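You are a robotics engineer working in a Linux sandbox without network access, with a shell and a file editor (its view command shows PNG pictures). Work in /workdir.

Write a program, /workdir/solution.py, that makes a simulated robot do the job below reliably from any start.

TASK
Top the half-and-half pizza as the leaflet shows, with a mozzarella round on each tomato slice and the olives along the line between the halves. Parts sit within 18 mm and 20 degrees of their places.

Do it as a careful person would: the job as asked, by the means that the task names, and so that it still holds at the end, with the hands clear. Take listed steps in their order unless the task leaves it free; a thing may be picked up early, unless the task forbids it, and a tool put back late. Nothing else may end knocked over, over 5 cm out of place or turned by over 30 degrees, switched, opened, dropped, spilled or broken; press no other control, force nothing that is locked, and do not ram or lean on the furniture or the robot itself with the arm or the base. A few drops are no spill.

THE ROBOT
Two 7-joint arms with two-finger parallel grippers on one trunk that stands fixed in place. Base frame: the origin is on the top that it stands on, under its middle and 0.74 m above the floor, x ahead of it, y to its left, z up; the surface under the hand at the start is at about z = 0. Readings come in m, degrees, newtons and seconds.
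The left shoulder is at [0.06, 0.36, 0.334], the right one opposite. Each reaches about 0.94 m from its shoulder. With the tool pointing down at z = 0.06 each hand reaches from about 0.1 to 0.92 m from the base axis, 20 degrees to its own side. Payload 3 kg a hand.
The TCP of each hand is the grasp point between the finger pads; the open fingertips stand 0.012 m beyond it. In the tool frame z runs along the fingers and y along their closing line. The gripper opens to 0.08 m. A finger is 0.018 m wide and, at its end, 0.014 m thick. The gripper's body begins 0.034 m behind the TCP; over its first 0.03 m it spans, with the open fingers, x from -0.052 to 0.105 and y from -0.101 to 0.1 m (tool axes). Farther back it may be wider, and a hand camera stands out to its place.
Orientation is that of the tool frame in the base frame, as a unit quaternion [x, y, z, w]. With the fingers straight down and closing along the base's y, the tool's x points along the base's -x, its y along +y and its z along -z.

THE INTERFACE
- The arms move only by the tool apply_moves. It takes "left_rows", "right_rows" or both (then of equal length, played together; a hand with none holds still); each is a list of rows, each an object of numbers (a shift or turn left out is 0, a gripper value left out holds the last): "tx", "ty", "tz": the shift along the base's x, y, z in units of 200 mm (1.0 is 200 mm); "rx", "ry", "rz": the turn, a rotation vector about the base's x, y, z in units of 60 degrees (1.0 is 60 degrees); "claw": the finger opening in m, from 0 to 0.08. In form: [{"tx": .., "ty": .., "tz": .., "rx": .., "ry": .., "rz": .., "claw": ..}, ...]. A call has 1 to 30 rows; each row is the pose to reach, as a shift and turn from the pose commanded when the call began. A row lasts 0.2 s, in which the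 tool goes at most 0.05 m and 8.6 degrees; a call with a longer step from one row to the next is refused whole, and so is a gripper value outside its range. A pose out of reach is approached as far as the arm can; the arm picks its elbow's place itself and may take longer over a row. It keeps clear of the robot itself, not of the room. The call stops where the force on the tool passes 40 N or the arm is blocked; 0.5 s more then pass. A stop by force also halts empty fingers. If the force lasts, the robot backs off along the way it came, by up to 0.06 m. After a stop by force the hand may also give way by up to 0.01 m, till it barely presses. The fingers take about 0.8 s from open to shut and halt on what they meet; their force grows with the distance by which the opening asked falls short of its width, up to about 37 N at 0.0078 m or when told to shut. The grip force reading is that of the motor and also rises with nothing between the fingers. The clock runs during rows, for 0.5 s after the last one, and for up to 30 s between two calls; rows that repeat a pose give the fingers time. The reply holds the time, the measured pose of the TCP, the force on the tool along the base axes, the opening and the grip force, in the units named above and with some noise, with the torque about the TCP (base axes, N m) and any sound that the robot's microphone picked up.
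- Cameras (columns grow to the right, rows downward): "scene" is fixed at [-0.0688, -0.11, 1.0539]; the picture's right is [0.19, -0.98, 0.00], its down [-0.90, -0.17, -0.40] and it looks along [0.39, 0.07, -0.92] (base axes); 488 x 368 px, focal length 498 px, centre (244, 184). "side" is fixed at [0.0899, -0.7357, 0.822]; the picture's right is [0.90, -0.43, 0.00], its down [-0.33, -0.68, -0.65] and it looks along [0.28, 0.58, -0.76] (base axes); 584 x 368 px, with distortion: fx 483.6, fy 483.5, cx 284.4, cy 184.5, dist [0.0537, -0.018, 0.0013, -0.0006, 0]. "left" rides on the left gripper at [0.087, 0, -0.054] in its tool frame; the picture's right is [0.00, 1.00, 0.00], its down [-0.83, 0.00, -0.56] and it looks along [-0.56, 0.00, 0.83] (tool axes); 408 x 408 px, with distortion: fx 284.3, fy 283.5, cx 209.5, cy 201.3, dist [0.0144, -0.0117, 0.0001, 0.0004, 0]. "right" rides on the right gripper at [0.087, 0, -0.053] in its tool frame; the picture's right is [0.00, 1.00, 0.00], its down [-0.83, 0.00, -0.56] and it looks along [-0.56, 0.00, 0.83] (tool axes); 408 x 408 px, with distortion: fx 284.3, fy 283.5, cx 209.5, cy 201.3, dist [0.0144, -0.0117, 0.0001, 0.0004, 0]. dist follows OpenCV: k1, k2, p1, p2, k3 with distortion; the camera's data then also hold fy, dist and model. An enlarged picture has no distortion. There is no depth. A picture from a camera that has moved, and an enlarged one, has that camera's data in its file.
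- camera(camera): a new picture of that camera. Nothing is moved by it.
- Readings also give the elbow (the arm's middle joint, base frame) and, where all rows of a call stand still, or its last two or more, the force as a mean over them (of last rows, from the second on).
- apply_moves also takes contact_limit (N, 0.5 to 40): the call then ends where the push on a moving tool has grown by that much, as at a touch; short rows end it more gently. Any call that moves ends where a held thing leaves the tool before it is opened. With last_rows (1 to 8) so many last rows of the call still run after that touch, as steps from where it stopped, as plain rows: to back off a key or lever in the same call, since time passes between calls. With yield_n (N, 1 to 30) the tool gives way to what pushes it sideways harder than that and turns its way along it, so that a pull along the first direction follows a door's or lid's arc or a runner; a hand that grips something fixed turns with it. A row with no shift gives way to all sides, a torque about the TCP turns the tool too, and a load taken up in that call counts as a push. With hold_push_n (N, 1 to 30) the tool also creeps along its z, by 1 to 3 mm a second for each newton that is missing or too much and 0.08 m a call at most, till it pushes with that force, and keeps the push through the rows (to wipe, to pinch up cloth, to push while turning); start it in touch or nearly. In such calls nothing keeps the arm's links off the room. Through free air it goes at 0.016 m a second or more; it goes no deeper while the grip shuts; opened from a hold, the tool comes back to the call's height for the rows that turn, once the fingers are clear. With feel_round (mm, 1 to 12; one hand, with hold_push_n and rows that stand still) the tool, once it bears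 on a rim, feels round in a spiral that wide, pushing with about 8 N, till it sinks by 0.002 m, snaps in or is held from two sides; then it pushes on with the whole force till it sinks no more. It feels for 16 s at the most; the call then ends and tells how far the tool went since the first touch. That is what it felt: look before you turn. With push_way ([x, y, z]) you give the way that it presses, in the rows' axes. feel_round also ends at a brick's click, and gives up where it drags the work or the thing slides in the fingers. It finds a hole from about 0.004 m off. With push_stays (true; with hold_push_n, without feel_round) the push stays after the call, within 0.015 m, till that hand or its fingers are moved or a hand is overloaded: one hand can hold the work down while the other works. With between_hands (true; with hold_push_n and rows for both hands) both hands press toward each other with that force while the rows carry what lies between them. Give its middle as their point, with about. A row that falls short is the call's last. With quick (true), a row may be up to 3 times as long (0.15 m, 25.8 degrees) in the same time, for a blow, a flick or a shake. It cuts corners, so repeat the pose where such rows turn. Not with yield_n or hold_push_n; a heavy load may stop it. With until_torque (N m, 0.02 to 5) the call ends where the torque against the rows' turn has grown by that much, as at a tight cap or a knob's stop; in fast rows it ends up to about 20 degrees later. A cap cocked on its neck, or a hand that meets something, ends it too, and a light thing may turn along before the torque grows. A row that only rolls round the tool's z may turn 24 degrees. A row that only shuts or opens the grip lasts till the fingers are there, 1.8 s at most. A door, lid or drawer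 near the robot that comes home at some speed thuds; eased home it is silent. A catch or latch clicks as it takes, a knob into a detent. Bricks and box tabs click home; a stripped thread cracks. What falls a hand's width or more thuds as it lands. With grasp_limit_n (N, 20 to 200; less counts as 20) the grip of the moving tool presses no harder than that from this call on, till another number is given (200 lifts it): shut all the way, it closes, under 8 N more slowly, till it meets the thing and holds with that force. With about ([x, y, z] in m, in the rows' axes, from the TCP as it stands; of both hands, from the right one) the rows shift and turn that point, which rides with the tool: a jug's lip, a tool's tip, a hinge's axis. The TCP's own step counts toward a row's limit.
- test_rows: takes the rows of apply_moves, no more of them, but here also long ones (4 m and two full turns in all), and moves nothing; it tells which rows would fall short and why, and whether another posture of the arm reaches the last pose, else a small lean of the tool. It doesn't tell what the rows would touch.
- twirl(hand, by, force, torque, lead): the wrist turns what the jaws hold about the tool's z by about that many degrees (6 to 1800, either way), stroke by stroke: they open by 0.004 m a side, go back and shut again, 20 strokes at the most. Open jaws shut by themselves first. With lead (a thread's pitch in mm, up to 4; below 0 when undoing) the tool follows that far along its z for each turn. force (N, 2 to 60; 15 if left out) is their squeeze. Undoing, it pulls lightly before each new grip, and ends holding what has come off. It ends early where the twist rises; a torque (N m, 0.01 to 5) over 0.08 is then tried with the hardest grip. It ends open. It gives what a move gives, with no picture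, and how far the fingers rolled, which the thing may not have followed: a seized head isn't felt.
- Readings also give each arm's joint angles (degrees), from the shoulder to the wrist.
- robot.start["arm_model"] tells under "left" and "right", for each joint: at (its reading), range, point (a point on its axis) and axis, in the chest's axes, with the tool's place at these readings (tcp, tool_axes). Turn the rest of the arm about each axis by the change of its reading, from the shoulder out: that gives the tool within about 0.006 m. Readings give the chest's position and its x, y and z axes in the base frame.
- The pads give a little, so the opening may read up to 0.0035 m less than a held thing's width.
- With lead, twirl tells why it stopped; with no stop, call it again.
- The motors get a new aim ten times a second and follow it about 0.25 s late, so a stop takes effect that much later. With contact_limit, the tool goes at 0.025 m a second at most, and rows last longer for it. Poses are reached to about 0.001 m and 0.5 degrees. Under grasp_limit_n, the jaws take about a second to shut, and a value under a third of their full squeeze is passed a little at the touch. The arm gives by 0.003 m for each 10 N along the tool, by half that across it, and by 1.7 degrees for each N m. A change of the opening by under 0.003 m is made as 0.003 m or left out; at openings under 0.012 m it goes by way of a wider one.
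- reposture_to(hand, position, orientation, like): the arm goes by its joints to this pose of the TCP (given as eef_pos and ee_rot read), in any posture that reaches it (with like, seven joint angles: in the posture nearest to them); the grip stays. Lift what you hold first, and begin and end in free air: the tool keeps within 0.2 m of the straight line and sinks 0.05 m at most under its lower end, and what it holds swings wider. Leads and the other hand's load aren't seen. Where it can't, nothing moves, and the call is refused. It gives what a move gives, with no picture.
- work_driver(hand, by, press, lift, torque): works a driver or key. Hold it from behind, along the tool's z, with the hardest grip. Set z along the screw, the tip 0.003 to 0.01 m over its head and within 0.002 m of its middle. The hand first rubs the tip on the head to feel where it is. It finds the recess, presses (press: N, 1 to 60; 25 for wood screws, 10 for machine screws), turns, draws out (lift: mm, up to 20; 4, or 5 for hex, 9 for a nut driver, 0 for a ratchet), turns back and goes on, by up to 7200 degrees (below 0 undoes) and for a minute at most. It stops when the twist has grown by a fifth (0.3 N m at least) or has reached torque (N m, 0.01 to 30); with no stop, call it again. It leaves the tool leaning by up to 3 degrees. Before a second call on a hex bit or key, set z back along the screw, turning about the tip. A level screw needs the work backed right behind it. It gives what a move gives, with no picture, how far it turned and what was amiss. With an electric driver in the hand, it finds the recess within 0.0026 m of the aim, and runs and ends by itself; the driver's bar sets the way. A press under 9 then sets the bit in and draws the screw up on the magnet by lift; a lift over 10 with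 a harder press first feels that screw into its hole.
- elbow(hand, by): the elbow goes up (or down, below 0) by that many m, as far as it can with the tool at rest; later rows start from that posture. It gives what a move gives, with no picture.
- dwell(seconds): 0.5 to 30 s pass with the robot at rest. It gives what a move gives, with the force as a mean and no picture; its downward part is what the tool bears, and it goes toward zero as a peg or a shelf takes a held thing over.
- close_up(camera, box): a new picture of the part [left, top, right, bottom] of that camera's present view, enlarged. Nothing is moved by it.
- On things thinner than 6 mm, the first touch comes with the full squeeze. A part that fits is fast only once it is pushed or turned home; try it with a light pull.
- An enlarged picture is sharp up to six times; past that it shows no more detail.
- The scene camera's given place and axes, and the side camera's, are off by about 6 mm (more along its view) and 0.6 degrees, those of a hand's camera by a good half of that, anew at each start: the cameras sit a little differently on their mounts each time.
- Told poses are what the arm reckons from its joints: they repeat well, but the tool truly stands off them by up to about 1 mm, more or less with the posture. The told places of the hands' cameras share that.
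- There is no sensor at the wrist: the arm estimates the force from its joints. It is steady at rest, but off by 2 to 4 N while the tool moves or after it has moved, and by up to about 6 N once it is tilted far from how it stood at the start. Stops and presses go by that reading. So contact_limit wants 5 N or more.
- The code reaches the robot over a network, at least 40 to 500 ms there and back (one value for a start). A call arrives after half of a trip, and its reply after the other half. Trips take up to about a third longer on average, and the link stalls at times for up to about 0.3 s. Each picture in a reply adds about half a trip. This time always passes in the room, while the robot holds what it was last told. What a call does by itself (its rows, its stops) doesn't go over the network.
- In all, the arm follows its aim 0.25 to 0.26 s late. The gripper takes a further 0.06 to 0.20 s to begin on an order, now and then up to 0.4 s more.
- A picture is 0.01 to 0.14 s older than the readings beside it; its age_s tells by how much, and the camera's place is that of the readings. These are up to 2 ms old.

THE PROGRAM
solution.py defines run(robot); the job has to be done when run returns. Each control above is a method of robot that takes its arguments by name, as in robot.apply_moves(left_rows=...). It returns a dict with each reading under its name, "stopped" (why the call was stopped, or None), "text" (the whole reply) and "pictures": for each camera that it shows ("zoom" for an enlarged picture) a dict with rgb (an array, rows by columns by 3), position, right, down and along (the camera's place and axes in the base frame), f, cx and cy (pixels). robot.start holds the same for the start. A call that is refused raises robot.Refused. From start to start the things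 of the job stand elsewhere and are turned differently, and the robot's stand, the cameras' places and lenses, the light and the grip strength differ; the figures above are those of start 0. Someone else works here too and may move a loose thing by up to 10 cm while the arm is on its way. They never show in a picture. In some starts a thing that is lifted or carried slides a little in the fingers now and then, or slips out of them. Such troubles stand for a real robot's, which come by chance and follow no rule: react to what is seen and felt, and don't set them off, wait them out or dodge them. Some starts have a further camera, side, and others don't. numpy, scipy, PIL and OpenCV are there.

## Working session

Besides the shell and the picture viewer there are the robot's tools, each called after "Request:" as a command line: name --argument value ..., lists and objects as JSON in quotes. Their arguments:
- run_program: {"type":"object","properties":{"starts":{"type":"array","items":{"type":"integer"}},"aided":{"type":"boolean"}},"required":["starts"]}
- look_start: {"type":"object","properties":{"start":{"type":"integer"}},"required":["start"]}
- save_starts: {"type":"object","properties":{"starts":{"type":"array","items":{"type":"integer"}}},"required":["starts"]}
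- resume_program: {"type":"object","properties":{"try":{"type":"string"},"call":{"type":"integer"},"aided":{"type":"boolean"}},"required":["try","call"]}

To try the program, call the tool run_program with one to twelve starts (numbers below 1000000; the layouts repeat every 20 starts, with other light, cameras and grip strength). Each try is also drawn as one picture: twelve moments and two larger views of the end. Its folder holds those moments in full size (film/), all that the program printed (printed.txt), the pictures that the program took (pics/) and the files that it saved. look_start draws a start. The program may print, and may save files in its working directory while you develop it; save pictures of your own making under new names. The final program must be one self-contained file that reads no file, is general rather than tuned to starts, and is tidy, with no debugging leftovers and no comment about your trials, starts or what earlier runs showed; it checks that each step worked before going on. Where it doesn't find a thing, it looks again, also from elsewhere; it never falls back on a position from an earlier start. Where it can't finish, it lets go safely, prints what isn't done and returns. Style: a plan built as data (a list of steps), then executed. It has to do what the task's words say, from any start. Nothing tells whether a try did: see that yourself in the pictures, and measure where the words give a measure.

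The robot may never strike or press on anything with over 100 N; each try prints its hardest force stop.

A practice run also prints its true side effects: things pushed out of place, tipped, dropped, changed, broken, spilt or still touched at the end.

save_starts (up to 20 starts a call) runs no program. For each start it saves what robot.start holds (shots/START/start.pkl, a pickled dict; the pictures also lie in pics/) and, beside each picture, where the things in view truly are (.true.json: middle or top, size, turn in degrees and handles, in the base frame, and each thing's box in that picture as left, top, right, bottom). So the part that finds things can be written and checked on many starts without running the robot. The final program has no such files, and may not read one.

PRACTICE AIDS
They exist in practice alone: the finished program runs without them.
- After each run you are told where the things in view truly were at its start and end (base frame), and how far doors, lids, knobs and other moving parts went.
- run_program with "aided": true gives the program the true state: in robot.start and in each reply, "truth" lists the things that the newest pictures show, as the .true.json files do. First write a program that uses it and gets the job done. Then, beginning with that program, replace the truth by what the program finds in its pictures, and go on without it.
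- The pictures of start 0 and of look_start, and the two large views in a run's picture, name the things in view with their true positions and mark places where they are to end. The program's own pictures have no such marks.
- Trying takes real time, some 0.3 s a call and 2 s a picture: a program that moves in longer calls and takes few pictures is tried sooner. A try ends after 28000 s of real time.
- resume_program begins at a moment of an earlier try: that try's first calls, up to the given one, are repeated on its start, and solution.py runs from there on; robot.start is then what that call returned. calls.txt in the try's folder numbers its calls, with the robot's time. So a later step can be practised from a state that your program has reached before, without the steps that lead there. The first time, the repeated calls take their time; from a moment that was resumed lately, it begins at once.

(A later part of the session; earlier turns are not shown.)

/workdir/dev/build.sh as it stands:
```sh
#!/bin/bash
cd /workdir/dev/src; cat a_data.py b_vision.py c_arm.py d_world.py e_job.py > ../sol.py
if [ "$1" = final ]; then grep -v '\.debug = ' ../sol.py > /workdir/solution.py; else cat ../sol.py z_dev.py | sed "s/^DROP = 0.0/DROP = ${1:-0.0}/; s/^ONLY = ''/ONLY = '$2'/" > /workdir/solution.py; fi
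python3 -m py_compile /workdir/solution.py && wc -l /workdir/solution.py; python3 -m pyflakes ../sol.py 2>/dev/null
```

```bash
cd /workdir; ./dev/build.sh final; python3 -m py_compile solution.py && wc solution.py; grep -n -i -E "debug|truth|open\(|trial|start 0" solution.py; awk 'length>120' solution.py | wc -l; cat solution.py
```

```text
1365 /workdir/solution.py
 1365  7098 60958 solution.py
0
"""Top the half-and-half pizza as its leaflet shows.

The scene camera finds the pizza roughly; the hand cameras, after calibrating
themselves on the toppings, keep a map of the pizza, the trays and every part.
PLAN lists the leaflet's steps. Each is a gentle pick and place that is checked
by grip force and by sight, and is done again if it did not work.

Lengths are in metres and angles in degrees, in the robot's base frame.
"""
from dataclasses import dataclass, field, replace

import cv2
import numpy as np
from scipy.optimize import least_squares, minimize
from scipy.spatial.transform import Rotation

UP = np.array([0.0, 0.0, 1.0])


# --------------------------------------------------------------- the job

@dataclass(frozen=True)
class Kind:
    name: str
    radius: float
    height: float
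    dome: float     # the height of its rounded top; 0 for a slice
    squeeze: float  # how far under its width the jaws close


CALABRESA = Kind("calabresa slice", 0.020, 0.009, 0.0, 0.0013)
MUSHROOM = Kind("mushroom cap", 0.0145, 0.016, 0.011, 0.0012)
TOMATO = Kind("tomato slice", 0.023, 0.009, 0.0, 0.0012)
MOZZARELLA = Kind("mozzarella round", 0.015, 0.012, 0.0, 0.0011)
OLIVE = Kind("olive", 0.010, 0.020, 0.010, 0.0011)
KINDS = (CALABRESA, MUSHROOM, TOMATO, MOZZARELLA, OLIVE)


@dataclass(frozen=True)
class Step:
    """One topping's place: from the pizza's middle, and from the dividing
    line, with the sauce half at positive angles."""
    kind: Kind
    distance: float
    angle: float
    on: Kind = None  # the topping that it lies on

    def __str__(self):
        return f"{self.kind.name} at {self.distance * 1000:.0f} mm, {self.angle:.0f} degrees"


PLAN = (
    [Step(CALABRESA, 0.093, angle) for angle in (30, 70, 110, 150)]
    + [Step(MUSHROOM, 0.049, angle) for angle in (35, 90, 145)]
    + [Step(TOMATO, 0.0925, angle) for angle in (-30, -70, -110, -150)]
    + [Step(MOZZARELLA, 0.0925, angle, on=TOMATO) for angle in (-30, -70, -110, -150)]
    + [Step(OLIVE, 0.097, 0), Step(OLIVE, 0.0, 0), Step(OLIVE, 0.097, 180)]
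)

PLACE_TOLERANCE = 0.010
TILT_TOLERANCE = 10

# The pizza, its board and the trays.
PIZZA_TOP, SAUCE_RADIUS = 0.022, 0.123
CRUST_RADIUS, CRUST_TUBE, CRUST_MIDDLE = 0.1345, 0.0115, 0.0175
BOARD_RADIUS, BOARD_TOP = 0.156, 0.012
TRAY_HALF = np.array([0.134, 0.100])
TRAY_FLOOR, RIM_TOP, RIM_HALF = 0.004, 0.012, 0.004
TRAY_OFFSET = 0.33  # the trays stand about this far to the pizza's sides


def heading(angle):
    """Level unit vectors at these angles from the x axis."""
    angle = np.radians(angle)
    return np.stack([np.cos(angle), np.sin(angle)], -1)


def bearing(vector):
    return float(np.degrees(np.arctan2(vector[1], vector[0])))


def turned(points, angle):
    """Points of the plane, turned about the origin."""
    return points @ heading([angle, angle + 90])


def lifted(points, z):
    """Points of the plane, put at height z."""
    points = np.asarray(points, float)
    return np.concatenate([points, np.full(points.shape[:-1] + (1,), z)], -1)


def gap(a, b):
    """Level distance between points."""
    return np.linalg.norm(np.asarray(a)[..., :2] - np.asarray(b)[..., :2], axis=-1)


@dataclass
class Frame:
    """Where a pizza or a tray lies."""
    centre: np.ndarray
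    angle: float

    def to_base(self, points):
        return self.centre + turned(points, self.angle)

    def from_base(self, points):
        return turned(np.asarray(points)[..., :2] - self.centre, -self.angle)


@dataclass(eq=False)
class Part:
    kind: Kind
    centre: np.ndarray
    axis: np.ndarray = field(default_factory=UP.copy)
    score: float = 0.0  # how well its outline showed
    misses: int = 0     # pictures in a row that should have shown it

    @property
    def tilt(self):
        return float(np.degrees(np.arccos(min(1.0, abs(self.axis[2])))))

    @property
    def half_height(self):
        lean = 0 if self.kind.dome else self.tilt
        return heading(lean) @ [self.kind.height / 2, self.kind.radius]

    @property
    def foot(self):
        return self.centre[2] - self.half_height

    @property
    def top(self):
        return self.centre[2] + self.half_height

    def set_on(self, floor):
        return replace(self, centre=lifted(self.centre[:2], floor + self.half_height))


# ---------------------------------------------------------------- seeing

EDGE_WIDTH = 0.0005  # how far an edge may lie from where it is looked for
HUE_WEIGHT = 2.0     # changes of hue count for more than shadows


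def edge_field(image, blur=0.8):
    """Edge directions as doubled angles, with a length that saturates at 1."""
    smooth = 20 * np.sqrt(cv2.GaussianBlur(image, (0, 0), blur) + 5)
    hue = cv2.GaussianBlur(smooth - smooth.mean(-1, keepdims=True), (0, 0), blur)
    smooth += HUE_WEIGHT * hue
    gx, gy = cv2.Sobel(smooth, cv2.CV_32F, 1, 0) / 8, cv2.Sobel(smooth, cv2.CV_32F, 0, 1) / 8
    xx, yy, xy = (gx * gx).sum(-1), (gy * gy).sum(-1), (gx * gy).sum(-1)
    size = np.sqrt(xx + yy)
    grain = 3 * np.median(size[size > 0]) + 0.5 if size.any() else 1.0
    return np.dstack([xx - yy, 2 * xy]) / (size * (size + grain) + 1e-6)[..., None]


def doubled(tangents):
    """What edge_field holds along lines that run this way."""
    angle = 2 * np.arctan2(tangents[..., 1], tangents[..., 0])
    return -np.stack([np.cos(angle), np.sin(angle)], -1)


class View:
    """A picture and the geometry of its camera."""

    def __init__(self, picture, mount=np.zeros(6), white=None):
        self.picture = picture
        rgb = np.asarray(picture["rgb"], np.float32)
        self.white = np.median(rgb, (0, 1)) + 1 if white is None else white
        self.image = rgb * np.float32(self.white.mean() / self.white)
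        self.brightness = np.percentile(self.image[::4, ::4].sum(-1), 65)
        self.free = np.ones(rgb.shape[:2], np.float32)
        self.eye, self.axes = self.mounted(mount)
        self.edges = edge_field(self.image, max(0.8, EDGE_WIDTH * picture["f"] / self.eye[2]))

    def mounted(self, mount):
        """The camera's place and axes, corrected by a shift and turn in its own frame."""
        axes = np.array([self.picture[key] for key in ("right", "down", "along")], float)
        return (self.picture["position"] + mount[:3] @ axes,
                Rotation.from_rotvec(mount[3:]).as_matrix() @ axes)

    def project(self, points):
        """Pixels of points; far outside the picture for those it cannot show."""
        lens = self.picture
        local = (points - self.eye) @ self.axes.T
        depth = np.maximum(local[..., 2], 1e-6)
        x, y = np.clip(local[..., 0] / depth, -1.3, 1.3), np.clip(local[..., 1] / depth, -1.3, 1.3)
        k1, k2, p1, p2, k3 = lens.get("dist", np.zeros(5))
        r2 = x * x + y * y
        bulge = 1 + r2 * (k1 + r2 * (k2 + r2 * k3))
        u = x * bulge + 2 * p1 * x * y + p2 * (r2 + 2 * x * x)
        v = y * bulge + 2 * p2 * x * y + p1 * (r2 + 2 * y * y)
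        return np.stack([lens["cx"] + lens["f"] * u, lens["cy"] + lens.get("fy", lens["f"]) * v], -1) - 0.5

    @property
    def field(self):
        """The middle and half width of the square of the top that it shows well."""
        return self.on_ray(self.eye + self.axes[2], 0.0), min(0.25, 1.1 * self.eye[2])

    def on_ray(self, point, z):
        """The point at height z that lies in line with this one."""
        return self.eye + (point - self.eye) * (z - self.eye[2]) / (point[2] - self.eye[2])

    def hide(self, corners):
        """Leave out the pixels that a convex body covers."""
        hull = cv2.convexHull(np.round(self.project(corners)).astype(np.int32))
        cv2.fillConvexPoly(self.free, hull, 0.0)

    @staticmethod
    def sample(image, pixels):
        grid = np.float32(pixels if pixels.ndim == 3 else pixels[None])
        values = cv2.remap(image, grid, None, cv2.INTER_LINEAR)
        return values if pixels.ndim == 3 else values[0]

    def shows(self, points):
        return self.sample(self.free, self.project(points)) > 0.99

    def colours(self, points):
        """Colours of those points that are in sight."""
        return self.sample(self.image, self.project(points))[self.shows(points)]

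    def from_above(self, centre, half, z, pitch):
        """The plane at height z as a picture with x across and y down; also
        where it is in sight, and its points."""
        steps = np.arange(-half, half, pitch)
        points = centre[:2] + np.stack(np.meshgrid(steps, steps), -1)
        pixels = self.project(lifted(points, z))
        return self.sample(self.image, pixels), self.sample(self.free, pixels) > 0.99, points

    def edges_from_above(self, centre, half, z, pitch):
        image, seen, points = self.from_above(centre, half, z, pitch)
        return edge_field(image) * cv2.erode(np.float32(seen), np.ones((5, 5)))[..., None], points

    def support(self, points, tangents):
        """How well the picture's edges follow a curve, and where it is in sight."""
        pixels = self.project(points)
        along = self.project(points + 1e-4 * tangents) - pixels
        seen = self.sample(self.free, pixels) > 0.99
        return (self.sample(self.edges, pixels) * doubled(along)).sum(-1) * seen, seen


def match_curve(edges, points, tangents):
    """Mean support of a curve, given in pixels, for every place of its origin."""
    reach = int(np.abs(points).max()) + 2
    kernel = np.zeros((2 * reach + 1, 2 * reach + 1, 2), np.float32)
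    columns, rows = (np.round(points).astype(int) + reach).T
    np.add.at(kernel, (rows, columns), doubled(tangents) / len(points))
    return sum(cv2.filter2D(edges[..., i], -1, kernel[..., i], borderType=cv2.BORDER_CONSTANT) for i in (0, 1))


def match_oval(edges, radius, ratio=1, angle=0):
    ring = heading(np.arange(0, 360, 3))
    return match_curve(edges, turned(radius * ring * [1, ratio], angle), turned(turned(ring, 90) * [1, ratio], angle))


def peak(scores):
    return np.unravel_index(scores.argmax(), scores.shape)


def peaks(scores, points, apart, count):
    """The points with the best scores, some way apart."""
    for _ in range(count):
        where = peak(scores)
        if scores[where] < 0.15:
            return
        scores = scores * (gap(points, points[where]) > apart)
        yield points[where]


def climb(score, steps):
    """The offsets near zero, searched with these first steps, that score best."""
    simplex = np.vstack([np.zeros(len(steps)), np.eye(len(steps))])
    best = minimize(lambda x: -score(x * steps), simplex[0], method="Nelder-Mead",
                    options={"initial_simplex": simplex, "xatol": 0.05, "fatol": 0.002})
    return best.x * steps, -best.fun


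def shares(colours):
    """Red over green and green over blue, as parts of the brightness."""
    total = colours.sum(-1) + 6
    return (colours[..., 0] - colours[..., 1]) / total, (colours[..., 1] - colours[..., 2]) / total


def sauciness(colours):
    return np.clip(shares(colours)[0] / 0.35, 0, 1)


def spot_pizza(view):
    """Search the whole top for a disc that is half red and half yellow."""
    pitch = 0.004
    image, _, points = view.from_above(np.array([0.4, 0.0]), 0.6, PIZZA_TOP, pitch)
    sauce = sauciness(image)
    cheese = np.clip(shares(image)[1] / 0.08, 0, 1) * (1 - sauce)
    steps = np.arange(-30, 31) * pitch
    patch = np.stack(np.meshgrid(steps, steps), -1)
    disc = np.linalg.norm(patch, axis=-1) < SAUCE_RADIUS - 2 * pitch
    found = []
    for angle in range(0, 360, 10):
        side = patch @ heading(angle + 90) > 0
        scores = (cv2.filter2D(sauce, -1, np.float32(disc & side))
                  + cv2.filter2D(cheese, -1, np.float32(disc & ~side))) / disc.sum()
        found.append((scores.max(), Frame(points[peak(scores)], angle)))
    score, pizza = max(found, key=lambda item: item[0])
    return fit_pizza(view, pizza, 0.008)[0] if score > 0.75 else None


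def fit_pizza(view, pizza, band):
    """Lay the border of the sauce half on the picture; also gives how clearly
    red turns to pale across it."""
    arc = heading(np.linspace(5, 175, 80))
    line = np.linspace(-0.115, 0.115, 60)[:, None] * [1, 0]
    border = np.vstack([SAUCE_RADIUS * arc, line])
    outward = np.vstack([arc, np.tile([0, -1], (len(line), 1))])
    across = np.linspace(0.1, 1, 5)[:, None, None] * band * outward
    sauce = sauciness(view.image)

    def shifted(offset):
        return Frame(pizza.centre + offset[:2], pizza.angle + offset[2])

    def contrast(offset):
        inner, outer = (view.project(lifted(shifted(offset).to_base(border + sign * across), PIZZA_TOP))
                        for sign in (-1, 1))
        seen = view.sample(view.free, inner) * view.sample(view.free, outer)
        return ((view.sample(sauce, inner) - view.sample(sauce, outer)) * seen).sum() / max(seen.sum(), 100)

    offset, score = climb(contrast, np.array([band, band, 2]))
    return shifted(offset), score


def rim_line():
    """Points and directions of a tray's rim, short of its round corners."""
    points, tangents = [], []
    for along, half in ((np.array([1, 0]), TRAY_HALF[0]), (np.array([0, 1]), TRAY_HALF[1])):
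        run = np.arange(0.015 - half, half - 0.015, 0.002)[:, None] * along
        for sign in (-1, 1):
            points.append(run + sign * TRAY_HALF * along[::-1])
            tangents.append(np.tile(along, (len(run), 1)))
    return np.vstack(points), np.vstack(tangents)


def find_tray(views, around):
    """The tray near this point whose rim the views show, or None."""
    pitch = 0.002
    rim, tangents = rim_line()
    edges, points = views[0].edges_from_above(around, 0.26, RIM_TOP, pitch)
    near = gap(points, around) < 0.12
    found = []
    for angle in range(-90, 90, 2):
        scores = match_curve(edges, turned(rim, angle) / pitch, turned(tangents, angle)) * near
        found.append((scores.max(), Frame(points[peak(scores)], angle)))
    score, tray = max(found, key=lambda item: item[0])

    def support(offset):
        frame = Frame(tray.centre + offset[:2], tray.angle + offset[2])
        curve = lifted(frame.to_base(rim), RIM_TOP), lifted(turned(tangents, frame.angle), 0)
        return np.mean([view.support(*curve)[0] for view in views])

    offset, _ = climb(support, np.array([pitch, pitch, 1]))
    return Frame(tray.centre + offset[:2], tray.angle + offset[2]) if score > 0.15 else None


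RING = heading(np.arange(0, 360, 7.5))
SECTORS = 8
SURE = 0.3  # the outline score from which a part counts as seen


def circle(normal):
    """Unit vectors round a normal, and the directions in which they run."""
    first = np.cross(normal, [0.0, 1.0, 0.0] if abs(normal[1]) < 0.9 else [1.0, 0.0, 0.0])
    first /= np.linalg.norm(first)
    plane = np.array([first, np.cross(normal, first)])
    return RING @ plane, turned(RING, 90) @ plane


def outline(part, eye):
    """Points and directions of a part's edges as seen from the eye: first a
< truncated lines 382-1033 >
...an travel to a pose, and on through further ones."""
        poses = arm.trace(arm.route(arm.pose, goal) + list(further))
        return all(self.world.room(hand_points(pose, TOMATO)) > 0 for pose in poses) and arm.can_follow(poses)

    def visit(self, arm, pose):
        """Look from a pose if the arm can get there; gives the view or None."""
        self.clear_way(arm)
        if not self.can_go(arm, pose):
            return None
        arm.travel(pose)
        return arm.view()

    # Looking round.

    def find_pizza(self):
        cameras = [name for name in ("scene", "side", "left", "right") if name in self.robot.start["pictures"]]
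        for turn in range(3):
            if turn:
                for arm in self.arms:
                    arm.move(Pose(lifted(arm.from_polar(0.35, 0), 0.3), -30 * turn * np.sign(arm.shoulder[1]), 0))
            for name in cameras:
                pizza = spot_pizza(View(self.robot.camera(camera=name)["pictures"][name]))
                if pizza is not None:
                    return pizza
        raise Mishap("the pizza is nowhere to be seen")

    def survey_tray(self, arm):
        """Find the tray on an arm's side, and calibrate its camera on the parts there."""
        world, home = self.world, self.resting_pose(arm)
        arm.white = arm.view().white
        for shift in ((0, 0), (-0.1, 0), (0.1, 0), (0, 0.12), (0, -0.12)):
            view = self.visit(arm, self.viewpoint(arm, home.position[:2] + shift, home.position[2]))
            parts = world.parts_in(view) if view else []
            if len(parts) >= 4:
                break
        else:
            raise Mishap(f"no toppings are to be seen on the {arm.side}")
        middle = np.mean([part.centre for part in parts], 0)
        sightings = [(view, parts)]
        for turns in (((0.2, 0, 25), (0.12, 70, 15), (0.08, 0, 15), (0.12, -70, 15)),
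                      ((0.16, -45, 25), (0.1, 35, 25), (0.16, 90, 15))):
            for height, turn, tilt in turns:
                view = self.visit(arm, self.viewpoint(arm, middle, height, turn, tilt))
                if view:
                    sightings.append((view, world.parts_in(view)))
            mount = calibrate(sightings)
            if mount is not None:
                break
        else:
            raise Mishap(f"the {arm.side} camera could not be calibrated")
        arm.mount = mount
        views = [arm.view(view.picture) for view, _ in sightings]
        refined = calibrate([(view, world.parts_in(view)) for view in views])
        arm.mount = mount if refined is None else refined
        views = [arm.view(view.picture) for view in views]
        tray = find_tray(views[1:] + views[:1], middle)
        if tray is not None:
            world.trays.append(tray)
        for view in views:
            world.update(view)

    def survey_pizza(self, arm):
        """Measure the pizza from above, and see what lies on it."""
        world = self.world
        for shift, turn in ((0.02, 0), (-0.03, 35), (-0.03, -35)):
            view = self.visit(arm, self.viewpoint(arm, world.pizza.centre + [shift, 0], 0.2, turn))
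            if view is None:
                continue
            for guess in (world.pizza, spot_pizza(view)):
                if guess is not None:
                    pizza, contrast = fit_pizza(view, fit_pizza(view, guess, 0.012)[0], 0.004)
                    if contrast > 0.35:
                        world.pizza = pizza
                        world.update(view)
                        return
        raise Mishap("the pizza could not be measured")

    def look_for(self, kind, point):
        """Look at a spot from several sides for a part that may have fallen
        there; whether all of its kind are then accounted for."""
        world, arm = self.world, self.arms_for(point)[0]
        views = []
        for height, turn, tilt in ((0.13, 0, 25), (0.12, 60, 10), (0.12, -60, 10), (0.2, 0, 25)):
            view = self.visit(arm, self.viewpoint(arm, point, height, turn, tilt))
            if view:
                views.append(view)
                world.update(view)
                if not world.short_of(kind) and all(map(world.lies_free, world.loose(kind))):
                    return True
        world.take_in_strays(kind, views)
        return not world.short_of(kind)

    def search(self, kind):
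        """Look all over the top until all parts of a kind are accounted for."""
        world = self.world
        for aside in (0.33, 0.07, 0.2, 0.46):
            for arm in self.arms:
                for ahead in (-0.1, 0.06):
                    point = world.pizza.centre + [ahead, np.copysign(aside, arm.shoulder[1])]
                    if self.look_for(kind, point):
                        return

    def sight(self, arm, part):
        """Look at a part again; a Mishap if it is no longer there."""
        for other in self.world.update(arm.view()):
            if other.kind is part.kind and gap(other.centre, part.centre) < 0.005:
                return other
        part.misses = max(part.misses, 1)
        raise Mishap("it is not where it was")

    # Choosing how to hold.

    def grips(self, arm, part, tilt, moving=None, hold=PAD):
        """Ways to have the fingers round a part at this tilt, as (cost, pose),
        best first. The part being moved is no obstacle, and is taken by a level diameter."""
        direction = arm.polar(part.centre)[1]
        options = []
        for turn in range(-100, 101, 5):
            pose = grip_pose(part, direction + turn, tilt, hold)
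            points = hand_points(pose, part.kind)
            clearance = self.world.clearance(points, but=moving)
            to_base = gap(points, arm.shoulder).min() - BASE_RADIUS
            askew = abs(heading(pose.yaw + 90) @ part.axis[:2]) if part is moving else 0
            if to_base > -0.01 and clearance > -0.002 and askew < 0.3:
                cost = (1000 * (AMPLE - min(clearance, AMPLE)) + 150 * max(0, 0.03 - to_base) + 20 * askew
                        + 0.01 * abs(turn) + 0.06 * tilt + 150 * arm.fold(arm.hover(pose))
                        + 3 * sum(alike(pose, other) for other in self.tried))
                options.append((cost, pose))
        return sorted(options, key=cost_of)

    def takes(self, arm, part, tilt):
        """Grips to pick a part up with: between the pads or, as a last resort, with the very tips."""
        kind = part.kind
        tips = UP * (FINGER_TIP + kind.height / 2 - kind.dome - (0.002 if kind.dome else 0.004))
        shallow = [(cost + 6.5, pose) for cost, pose in self.grips(arm, part, tilt, part, tips)]
        return sorted(self.grips(arm, part, tilt, part) + shallow, key=cost_of)

    def reachable(self, arm, options):
        """The best of these grips that the arm can take up, or None."""
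        for _, pose in options[:12]:
            above = arm.hover(pose)
            if self.can_go(arm, above, pose, above):
                return pose
        return None

    def choose_grip(self, part, target):
        """An arm and its grip on a part, at a tilt with which it can also be laid on its target; or None."""
        for arm in self.arms_for(part.centre):
            self.clear_way(arm)
            choices = [(self.takes(arm, part, tilt), self.grips(arm, target, tilt, part)) for tilt in TILTS]
            for takes, lays in sorted(filter(all, choices), key=lambda choice: choice[0][0][0] + choice[1][0][0]):
                pose = self.reachable(arm, takes)
                if pose and self.reachable(arm, lays):
                    return arm, pose
        return None

    # Picking and placing.

    def pinch(self, arm, part):
        """Close just onto a part, and further, a millimetre at a time, till the fingers
        feel it. One that has been moved may lie askew, and is then wider."""
        kind, leeway = part.kind, 0 if self.world.at_home(part) else 2
        opening = 2 * kind.radius - kind.squeeze + 0.001 * leeway
        for _ in range(2 + leeway):
            arm.close_gently(opening)
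            if arm.grip_force() > FIRM:
                return
            opening = arm.reading("gripper_width") - 0.001
            arm.set_opening(2 * (kind.radius + FINGER_ROOM))
        arm.close_gently(opening)

    def holds(self, arm):
        """Whether the hand feels or sees a part between its fingers."""
        force = arm.grip_force()
        return force > PRESSING or (force > FAINT and shows_held(arm.view(), arm.load_at(arm.pose), arm.pose))

    def pick(self, arm, part, pose):
        world, kind = self.world, part.kind
        planned = world.clearance(hand_points(pose, kind), but=part)
        hold = pose.rotation.inv().apply(part.centre - pose.position)
        self.tried.append(pose)
        arm.travel(arm.hover(pose))
        arm.set_opening(2 * (kind.radius + FINGER_ROOM))
        part = self.sight(arm, part)
        arm.lower(grip_pose(part, pose.yaw, pose.tilt, hold).with_tips(part.top + 0.008))
        part = self.sight(arm, part)
        pose = grip_pose(part, pose.yaw, pose.tilt, hold)
        if world.clearance(hand_points(pose, kind), but=part) < min(planned - 0.002, 0.002):
            raise Mishap("something is in the way")
        arm.lower(pose)
        world.parts.remove(part)
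        arm.take_hold(part)
        self.pinch(arm, part)
        arm.rise()
        if not self.holds(arm):
            raise Mishap("it did not come along")

    def set_down(self, arm, pose):
        """Lower the part in the fingers, let go and draw back."""
        try:
            arm.lower(replace(pose, position=pose.position + 0.0005 * UP))
        except Mishap:
            if arm.pose.position[2] > pose.position[2] + 0.008:
                raise
        arm.set_opening(2 * arm.load.kind.radius + 0.005)
        arm.load = None
        arm.move(pose.with_tips(arm.travel_height + 0.02), 0.012)

    def lay(self, arm, target):
        """Carry the part in the fingers to its target and set it down as level as can be."""
        options = []
        for tilt in TILTS:
            leaning = replace(target, axis=arm.load_at(Pose(target.centre, 0, tilt)).axis).set_on(target.foot)
            options += [(cost + 0.4 * leaning.tilt, pose)
                        for cost, pose in self.grips(arm, leaning, tilt, hold=arm.load.centre)]
        pose = self.reachable(arm, sorted(options, key=cost_of))
        if pose is None:
            raise Mishap("no way was found to lay it down")
        self.tried.append(pose)
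        arm.travel(arm.hover(pose), CARRY_STRIDE)
        if not self.holds(arm):
            raise Mishap("it was lost on the way")
        self.set_down(arm, pose)
        self.world.update(arm.view())

    def recover(self, arm):
        """Put back what the hand still holds; if it has lost it, look back along its way."""
        kind, way = arm.load.kind, [arm.pose] + arm.path(arm.pose, arm.taken, 0.15)
        try:
            if self.holds(arm):
                way.insert(0, way.pop())
                arm.travel(arm.hover(arm.taken), CARRY_STRIDE)
                self.set_down(arm, arm.taken)
        except Mishap as mishap:
            print(f"Putting the {kind.name} back: {mishap}")
        arm.set_opening(2 * (kind.radius + FINGER_ROOM))
        arm.load = None
        for pose in way:
            if self.look_for(kind, pose.position):
                return

    def transfer(self, part, target):
        """Try to take a part to a target and find out where it then is; False if no grip allows it."""
        world, kind = self.world, part.kind
        for arm in self.arms:
            arm.travel_height = max(TRAVEL_HEIGHT, max(other.top for other in world.parts) + 0.009)
        grip = self.choose_grip(part, target)
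        if grip is None:
            return False
        arm, pose = grip
        try:
            self.pick(arm, part, pose)
            self.lay(arm, target)
        except Mishap as mishap:
            print(f"Moving the {kind.name}: {mishap}")
            if arm.load:
                self.recover(arm)
            elif world.short_of(kind):
                self.look_for(kind, part.centre)
        else:
            if not world.part_at(target):
                self.look_for(kind, target.centre)
        arm.raise_elbow()
        return True

    # The steps.

    def attempt(self, step):
        """Take one part, strays first, to a step's place; or else put aside one that is in its way."""
        world = self.world
        part = max(world.loose(step.kind), key=lambda part: (
            not world.lies_free(part), self.arms_for(part.centre)[0].polar(part.centre)[0]))
        target = world.target_of(step)
        in_the_way = world.crowding(target, part, 0)
        if not in_the_way and self.transfer(part, target):
            return
        for other in in_the_way or world.crowding(part, part, 0.01) or world.crowding(target, part, 0.01):
            if self.transfer(other, world.vacancy(other)):
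                return
        part.misses += 1
        raise Mishap(f"no way was found to move the {part.kind.name}")

    def carry_out(self, step):
        world, self.tried, searched = self.world, [], False
        for _ in range(ATTEMPTS):
            try:
                if world.part_of(step) or not world.target_of(step):
                    return
                if world.loose(step.kind):
                    self.attempt(step)
                elif not searched:
                    searched = True
                    self.search(step.kind)
            except Mishap as mishap:
                print(f"{step}: {mishap}")

    def inspect(self):
        """Look the pizza over; a part counts as placed only if it shows now."""
        world = self.world
        world.parts = [part for part in world.parts if not world.on_board(part)]
        self.survey_pizza(self.right)
        for step in PLAN:
            if not world.part_of(step):
                self.look_for(step.kind, world.place_of(step))

    def work(self):
        world = self.world = World(self.find_pizza())
        self.rest(self.arms)
        for arm in self.arms:
            self.survey_tray(arm)
        world.homes = [part.centre for part in world.parts if not world.on_board(part)]
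        self.survey_pizza(self.left)
        for _ in range(ROUNDS):
            for step in PLAN:
                self.carry_out(step)
            self.inspect()
            if not world.pending():
                return

    def withdraw(self):
        """Put back anything that is still held, and take the hands away."""
        for arm in self.arms:
            if arm.load:
                self.recover(arm)
        if self.world:
            self.rest(self.arms)


def run(robot):
    cook = Cook(robot)
    for stage in (cook.work, cook.withdraw):
        try:
            stage()
        except Mishap as mishap:
            print(f"Stopped: {mishap}")
    for step in cook.world.pending() if cook.world else PLAN:
        print(f"Not done: {step}")
```

```bash
cd /workdir; sed -n 375,720p solution.py
```

```text
def outline(part, eye):
    """Points and directions of a part's edges as seen from the eye: first a
    closed curve, then for a slice the near side of its other face."""
    kind, sight = part.kind, eye - part.centre
    if not kind.dome:
        axis = part.axis * np.copysign(1, part.axis @ sight)
        spokes, tangents = circle(axis)
        rim, half = part.centre + (kind.radius - 0.0004) * spokes, (kind.height / 2 - 0.0004) * axis
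        near = spokes @ sight > kind.radius + 0.15 * np.linalg.norm(sight)
        return np.vstack([rim + half, rim[near] - half]), np.vstack([tangents, tangents[near]])
    shape = kind.radius * np.eye(3) + (kind.dome - kind.radius) * np.outer(part.axis, part.axis)
    normal = np.linalg.solve(shape, sight)
    spokes, tangents = circle(normal / np.linalg.norm(normal))
    return part.centre + (kind.height / 2 - kind.dome) * part.axis + spokes @ shape, tangents @ shape / kind.radius


def outline_score(part, view):
    """Support of a part's outline all round; its best sectors do not count,
    since a tray's corner fits those too."""
    support, seen = (values[:len(RING)].reshape(SECTORS, -1) for values in view.support(*outline(part, view.eye)))
    sectors = np.sort([row[ok].mean() for row, ok in zip(support, seen) if ok.sum() >= 3])
    return float(sectors[:-3].mean()) if len(sectors) >= 6 else 0.0


def coloured_like(part, view):
    """Whether the picture has a part's colour where it is said to lie."""
    kind, sight = part.kind, view.eye - part.centre
    if not kind.dome:
        face = part.centre + np.copysign(kind.height / 2, part.axis @ sight) * part.axis
        spokes = kind.radius * circle(part.axis)[0]
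    else:
        face, spokes = part.centre, kind.height / 2 * circle(sight / np.linalg.norm(sight))[0]
    rings = (0.75, 0.85) if kind.name == TOMATO.name else (0.25, 0.55, 0.8)  # a tomato's middle may be covered
    inside = view.colours(face + np.vstack([ring * spokes for ring in rings]))
    around = view.colours(part.centre + lifted(1.6 * kind.radius * RING, 0))
    if len(inside) < 24 or len(around) < 6:
        return False
    red, yellow = shares(np.median(inside, 0))
    dim, middle = np.percentile(inside.sum(-1), (15, 50))
    ground = np.percentile(around.sum(-1), 70)
    return {
        CALABRESA.name: 0.04 < red < 0.4 and yellow < min(red / 2, 0.08),
        MUSHROOM.name: 0.02 < red < 0.25 and yellow > 0.05,
        TOMATO.name: red > 0.06,
        MOZZARELLA.name: abs(red) < 0.07 and abs(yellow) < 0.065 and dim > 0.6 * ground,
        OLIVE.name: middle < 0.5 * max(ground, view.brightness) and red < 0.17,
    }[kind.name]


def fit_of(part, views):
    return np.mean([view.support(*outline(part, view.eye))[0].mean() for view in views])


def fit_part(part, views, freedom=2):
    """Lay a part's outline on the pictures: by x and y, with freedom 3 also by
    its height, with 5 also by its tilt."""
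    def shifted(offset):
        offset = np.concatenate([offset, np.zeros(5 - freedom)])
        axis = part.axis + lifted(offset[3:], 0)
        return Part(part.kind, part.centre + offset[:3], axis / np.linalg.norm(axis))

    steps = np.array([0.001, 0.001, 0.002, 0.1, 0.1])[:freedom]
    best = shifted(climb(lambda offset: fit_of(shifted(offset), views), steps)[0])
    best.score = max(outline_score(best, view) for view in views)
    return best


def find_parts(view, kind, foot, centre, half):
    """Parts of a kind that lie level at this height, in a square about a point."""
    pitch = 0.001
    z = foot + kind.height - kind.dome
    edges, points = view.edges_from_above(centre, half, z, pitch)
    found = []
    for point in peaks(match_oval(edges, kind.radius / pitch), points, kind.radius, 14):
        part = Part(kind, lifted(point, foot + kind.height / 2))
        if coloured_like(part, view):
            if kind.dome:  # seen aslant, its outline is longer than a ring
                away = lifted(heading(bearing(part.centre - view.eye)), 0)
                part = max((Part(kind, part.centre + shift * away) for shift in np.arange(-0.006, 0.0061, 0.001)),
                           key=lambda other: outline_score(other, view))
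            found.append(fit_part(part, [view]))
    return found


def oval_spots(view, kind):
    """Points where a view shows an oval of about a kind's size and colour."""
    pitch, z = 0.001, 0.02
    edges, points = view.edges_from_above(*view.field, z, pitch)
    shapes = [(1, 0)] + [(ratio, angle) for ratio in (0.88, 0.75, 0.6) for angle in range(0, 180, 30)]
    scores = np.max([match_oval(edges, scale * kind.radius / pitch, *shape)
                     for scale in (0.92, 1.0, 1.08, 1.17) for shape in shapes], 0)
    small = replace(kind, radius=0.7 * kind.radius, height=0.7 * kind.height * bool(kind.dome))
    spots = [lifted(point, z) for point in peaks(scores, points, kind.radius / 2, 25)]
    return [spot for spot in spots if coloured_like(Part(small, spot), view)]


LEANS = [UP] + [lifted(np.sin(lean) * heading(turn), np.cos(lean))
                for lean in np.radians([12, 24, 36, 52, 90]) for turn in range(0, 360, 30)]


def fit_stray(kind, spot, view, views):
    """The part, at any height and tilt, that shows at a spot of one view and fits all views best."""
    guesses = []
    for z in np.arange(0.006, 0.056, 0.003):
        face = view.on_ray(spot, z)
        for axis in [UP] if kind.dome else LEANS:
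            depth = kind.height / 2 - kind.dome
            guesses.append(Part(kind, face - np.copysign(depth, axis @ (view.eye - face)) * axis, axis))
    guesses = sorted((guess for guess in guesses if guess.foot > -0.005), key=lambda guess: -fit_of(guess, views))
    fits = [fit_part(guess, views, 3 if kind.dome else 5) for guess in guesses[:3]]
    return max(fits, key=lambda part: fit_of(part, views))


def shows_held(view, part, pose):
    """Whether a part shows between the fingers, even if it has slid a little."""
    def support(candidate):
        values, seen = view.support(*outline(candidate, view.eye))
        return values.sum() / max(seen.sum(), len(RING) / 2)

    slides = np.arange(-0.008, 0.0081, 0.001)
    shifts = pose.rotation.apply([(x, 0, z) for x in slides for z in slides[2::2]])
    best = max((replace(part, centre=part.centre + shift) for shift in shifts),
               key=lambda other: support(other) - 10 * np.linalg.norm(other.centre - part.centre))
    best = fit_part(best, [view], 3)
    near = np.linalg.norm(best.centre - part.centre) < 0.01
    return near and support(best) > 0.35 and coloured_like(best, view)


def calibrate(sightings):
    """The correction of a hand camera's mount that makes each part, seen in
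    several views, lie in one place. Sightings: (view, parts found in it)."""
    tracks, rays = [], []
    for view, parts in sightings:
        for part in parts:
            same = [i for i, other in enumerate(tracks)
                    if other.kind is part.kind and gap(other.centre, part.centre) < 0.02]
            if not same:
                tracks.append(part)
            rays.append((view, same[0] if same else len(tracks) - 1, view.axes @ (part.centre - view.eye)))
    if len(rays) - len(tracks) < 6:
        return None
    spread = np.array([0.003, 0.003, 0.007] + [0.005] * 3)

    def errors(values):
        mounts = {view: view.mounted(values[:6] * spread) for view, _ in sightings}
        places = values[6:].reshape(-1, 2) * 0.001
        out = [values[:6]]
        for view, track, local in rays:
            eye, axes = mounts[view]
            ray, centre = local @ axes, tracks[track].centre
            hit = eye + ray * (centre[2] - eye[2]) / ray[2]
            out.append((hit[:2] - centre[:2] - places[track]) / 0.0004)
        return np.concatenate(out)

    result = least_squares(errors, np.zeros(6 + 2 * len(tracks)), loss="soft_l1")
    return result.x[:6] * spread if np.median(np.abs(result.fun[6:])) < 2.5 else None


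# ---------------------------------------------------------------- moving

FINGER_TIP, FINGER_HALF, FINGER_THICK = 0.012, 0.009, 0.014
PAD = np.array([0.0, 0.0, 0.006])  # the raised middle of the pads, in the tool frame
TRAVEL_HEIGHT = 0.052  # well over the finished pizza
FREE_RADIUS = 0.32   # from here outward an arm can hold its tool any way
BASE_RADIUS = 0.088


class Mishap(Exception):
    """Something did not go as planned; the step is tried again."""


@dataclass(frozen=True)
class Pose:
    """A tool pose. At yaw 0 the fingers close along y and the camera is on the
    robot's side; tilt swings the fingertips toward the camera's side."""
    position: np.ndarray
    yaw: float
    tilt: float

    @property
    def rotation(self):
        return Rotation.from_euler("ZY", [self.yaw, 180 + self.tilt], degrees=True)

    @property
    def tip_depth(self):
        return FINGER_TIP * np.cos(np.radians(self.tilt)) + FINGER_HALF * abs(np.sin(np.radians(self.tilt)))

    def place(self, points):
        """Points of the tool frame, in the base frame."""
        return self.position + self.rotation.apply(points)

    def with_tips(self, height):
        return replace(self, position=lifted(self.position[:2], height + self.tip_depth))

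    def over(self, point):
        return replace(self, position=lifted(point[:2], self.position[2]))


def finger_points(opening):
    """Points on one finger, in the tool frame; it thickens toward the hand."""
    return np.array([[x, opening / 2 + share * (FINGER_THICK + 0.28 * max(0.0, 0.002 - z)), z]
                     for x in (-FINGER_HALF, -FINGER_HALF / 2, 0, FINGER_HALF / 2, FINGER_HALF)
                     for share in (0, 0.5, 1) for z in (FINGER_TIP, 0.008, 0.003, -0.004, -0.012, -0.022, -0.034)])


MIRROR = np.array([1, -1, 1])
HAND_POINTS = np.array(
    [[x, y, z] for y in np.linspace(-0.1, 0.1, 21)
     for x, z in ((-0.024, -0.034), (0, -0.034), (0.024, -0.034), (-0.032, -0.05), (0.032, -0.05))]
    + [[x, y, z] for y in (-0.03, 0, 0.03) for x, z in ((-0.052, -0.052), (0.07, -0.04), (0.105, -0.04))]
    + [[*(0.06 * spoke), z] for spoke in RING[::6] for z in (-0.12, -0.24)])


class Arm:
    """One arm with its gripper and camera."""

    def __init__(self, robot, side):
        self.robot, self.side = robot, side
        self.reply = robot.start
        self.shoulder = np.add(robot.start["chest position"], robot.start["arm_model"][side]["point"][0])
        self.mount, self.white = np.zeros(6), None
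        self.load = None   # the part in the fingers, in the tool frame
        self.taken = None  # the pose in which it was picked up
        self.travel_height = TRAVEL_HEIGHT

    def reading(self, name):
        return self.reply[f"{self.side}_{name}"]

    @property
    def pose(self):
        _, across, along = Rotation.from_quat(self.reading("ee_rot")).as_matrix().T
        yaw = bearing([across[1], -across[0]])
        return Pose(np.array(self.reading("eef_pos")), yaw, bearing([-along[2], -along[:2] @ heading(yaw)]))

    def load_at(self, pose):
        """Where the part in the fingers is at a pose, unless it has slid."""
        return Part(self.load.kind, pose.place(self.load.centre), pose.rotation.apply(self.load.axis))

    def hover(self, pose):
        """The pose at the height where the fingers and their load pass over everything."""
        overhang = max(0.0, -self.load_at(pose.with_tips(0)).foot) if self.load else 0.0
        return pose.with_tips(self.travel_height + overhang)

    def take_hold(self, part):
        self.taken = self.pose
        self.load = Part(part.kind, *self.taken.rotation.inv().apply([part.centre - self.taken.position, part.axis]))

    def polar(self, point):
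        """Distance and direction of a point from the arm's base."""
        return float(gap(point, self.shoulder)), bearing(point[:2] - self.shoulder[:2])

    def from_polar(self, distance, direction):
        return self.shoulder[:2] + distance * heading(direction)

    def fold(self, pose):
        """By how much the wrist comes too near the shoulder for an easy posture."""
        along = pose.rotation.apply(UP)
        inward = lifted(-heading(self.polar(pose.position)[1]), 0)
        inward -= (inward @ along) * along
        wrist = pose.position - 0.207 * along + 0.088 * inward / np.linalg.norm(inward)
        return max(0.0, 0.235 - np.linalg.norm(wrist - self.shoulder))

    def path(self, start, goal, stride):
        """Poses from start to goal that curve round the arm's base."""
        first, last = (np.array([*self.polar(pose.position), pose.position[2], pose.yaw, pose.tilt])
                       for pose in (start, goal))
        outward, swing, climb_by, *turn = last - first
        length = np.linalg.norm([outward, max(first[0], last[0]) * np.radians(swing), climb_by])
        count = int(max(length / stride, np.hypot(*turn) / 7.5)) + 1
        return [Pose(lifted(self.from_polar(distance, direction), z), yaw, tilt)
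                for distance, direction, z, yaw, tilt in np.linspace(first, last, count + 1)[1:]]

    def route(self, start, goal):
        """Waypoints to a goal; near its base the arm only goes straight in and out."""
        if abs(goal.yaw - start.yaw) + abs(goal.tilt - start.tilt) < 3 and gap(start.position, goal.position) < 0.02:
            return [goal]
        waypoints = []
        for pose in (start, goal):
            distance, direction = self.polar(pose.position)
            if distance < FREE_RADIUS - 0.005:
                waypoints.append(pose.over(self.from_polar(FREE_RADIUS, direction)))
        return waypoints + [goal]

    def rows(self, poses):
        position, back = np.array(self.reading("eef_pos")), Rotation.from_quat(self.reading("ee_rot")).inv()
        return [dict(zip(("tx", "ty", "tz", "rx", "ry", "rz"), map(float, np.concatenate(
            [(pose.position - position) / 0.2, (pose.rotation * back).as_rotvec(degrees=True) / 60]))))
            for pose in poses]

    def trace(self, waypoints):
        """Poses along the way from where the arm is through these waypoints."""
        return [pose for start, goal in zip([self.pose] + waypoints, waypoints)
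                for pose in self.path(start, goal, 0.04)[::-3][::-1]]

    def can_follow(self, poses):
        try:
            reply = self.robot.test_rows(**{f"{self.side}_rows": self.rows(poses[:30])})
        except self.robot.Refused:
            return False
        return "fall short" not in reply["text"]

    def order(self, control, **arguments):
        try:
            self.reply = control(**arguments)
        except self.robot.Refused as refusal:
            raise Mishap(str(refusal)) from refusal

    def play(self, rows, **limits):
        self.order(self.robot.apply_moves, **{f"{self.side}_rows": rows}, **limits)

    def move(self, goal, stride=0.035, **limits):
        """Go to a pose and come to rest; a stop on the way is a Mishap."""
        poses = self.path(self.pose, goal, stride) + [goal]
        for first in range(0, len(poses), 20):
            self.play(self.rows(poses[first:first + 20]), **limits)
            if self.reply["stopped"]:
                raise Mishap(self.reply["stopped"])
        if np.linalg.norm(self.pose.position - goal.position) > 0.004:
            raise Mishap(f"the {self.side} hand did not reach its pose")

    def rise(self):
        above = self.hover(self.pose)
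        if self.pose.position[2] < above.position[2] - 0.002:
            self.move(above, 0.012)

    def travel(self, goal, stride=0.035):
        self.rise()
        for waypoint in self.route(self.pose, goal):
            self.move(waypoint, stride)

    def lower(self, goal):
        """Go down slowly, and stop at any touch."""
        self.move(goal, 0.003, contact_limit=7)

    def set_opening(self, opening):
        self.play([{"claw": float(opening)}])

    def close_gently(self, opening):
        """Close to within half a millimetre of an opening. The jaws move by
        whole millimetres, three at least, and press hard if they are asked for
        a millimetre under a thing's width; so the last three are asked as two."""
        now = self.reading("gripper_width")
        self.set_opening(now + round(opening - now, 3) + 0.003)
        self.set_opening(self.reading("gripper_width") - 0.0021)
```

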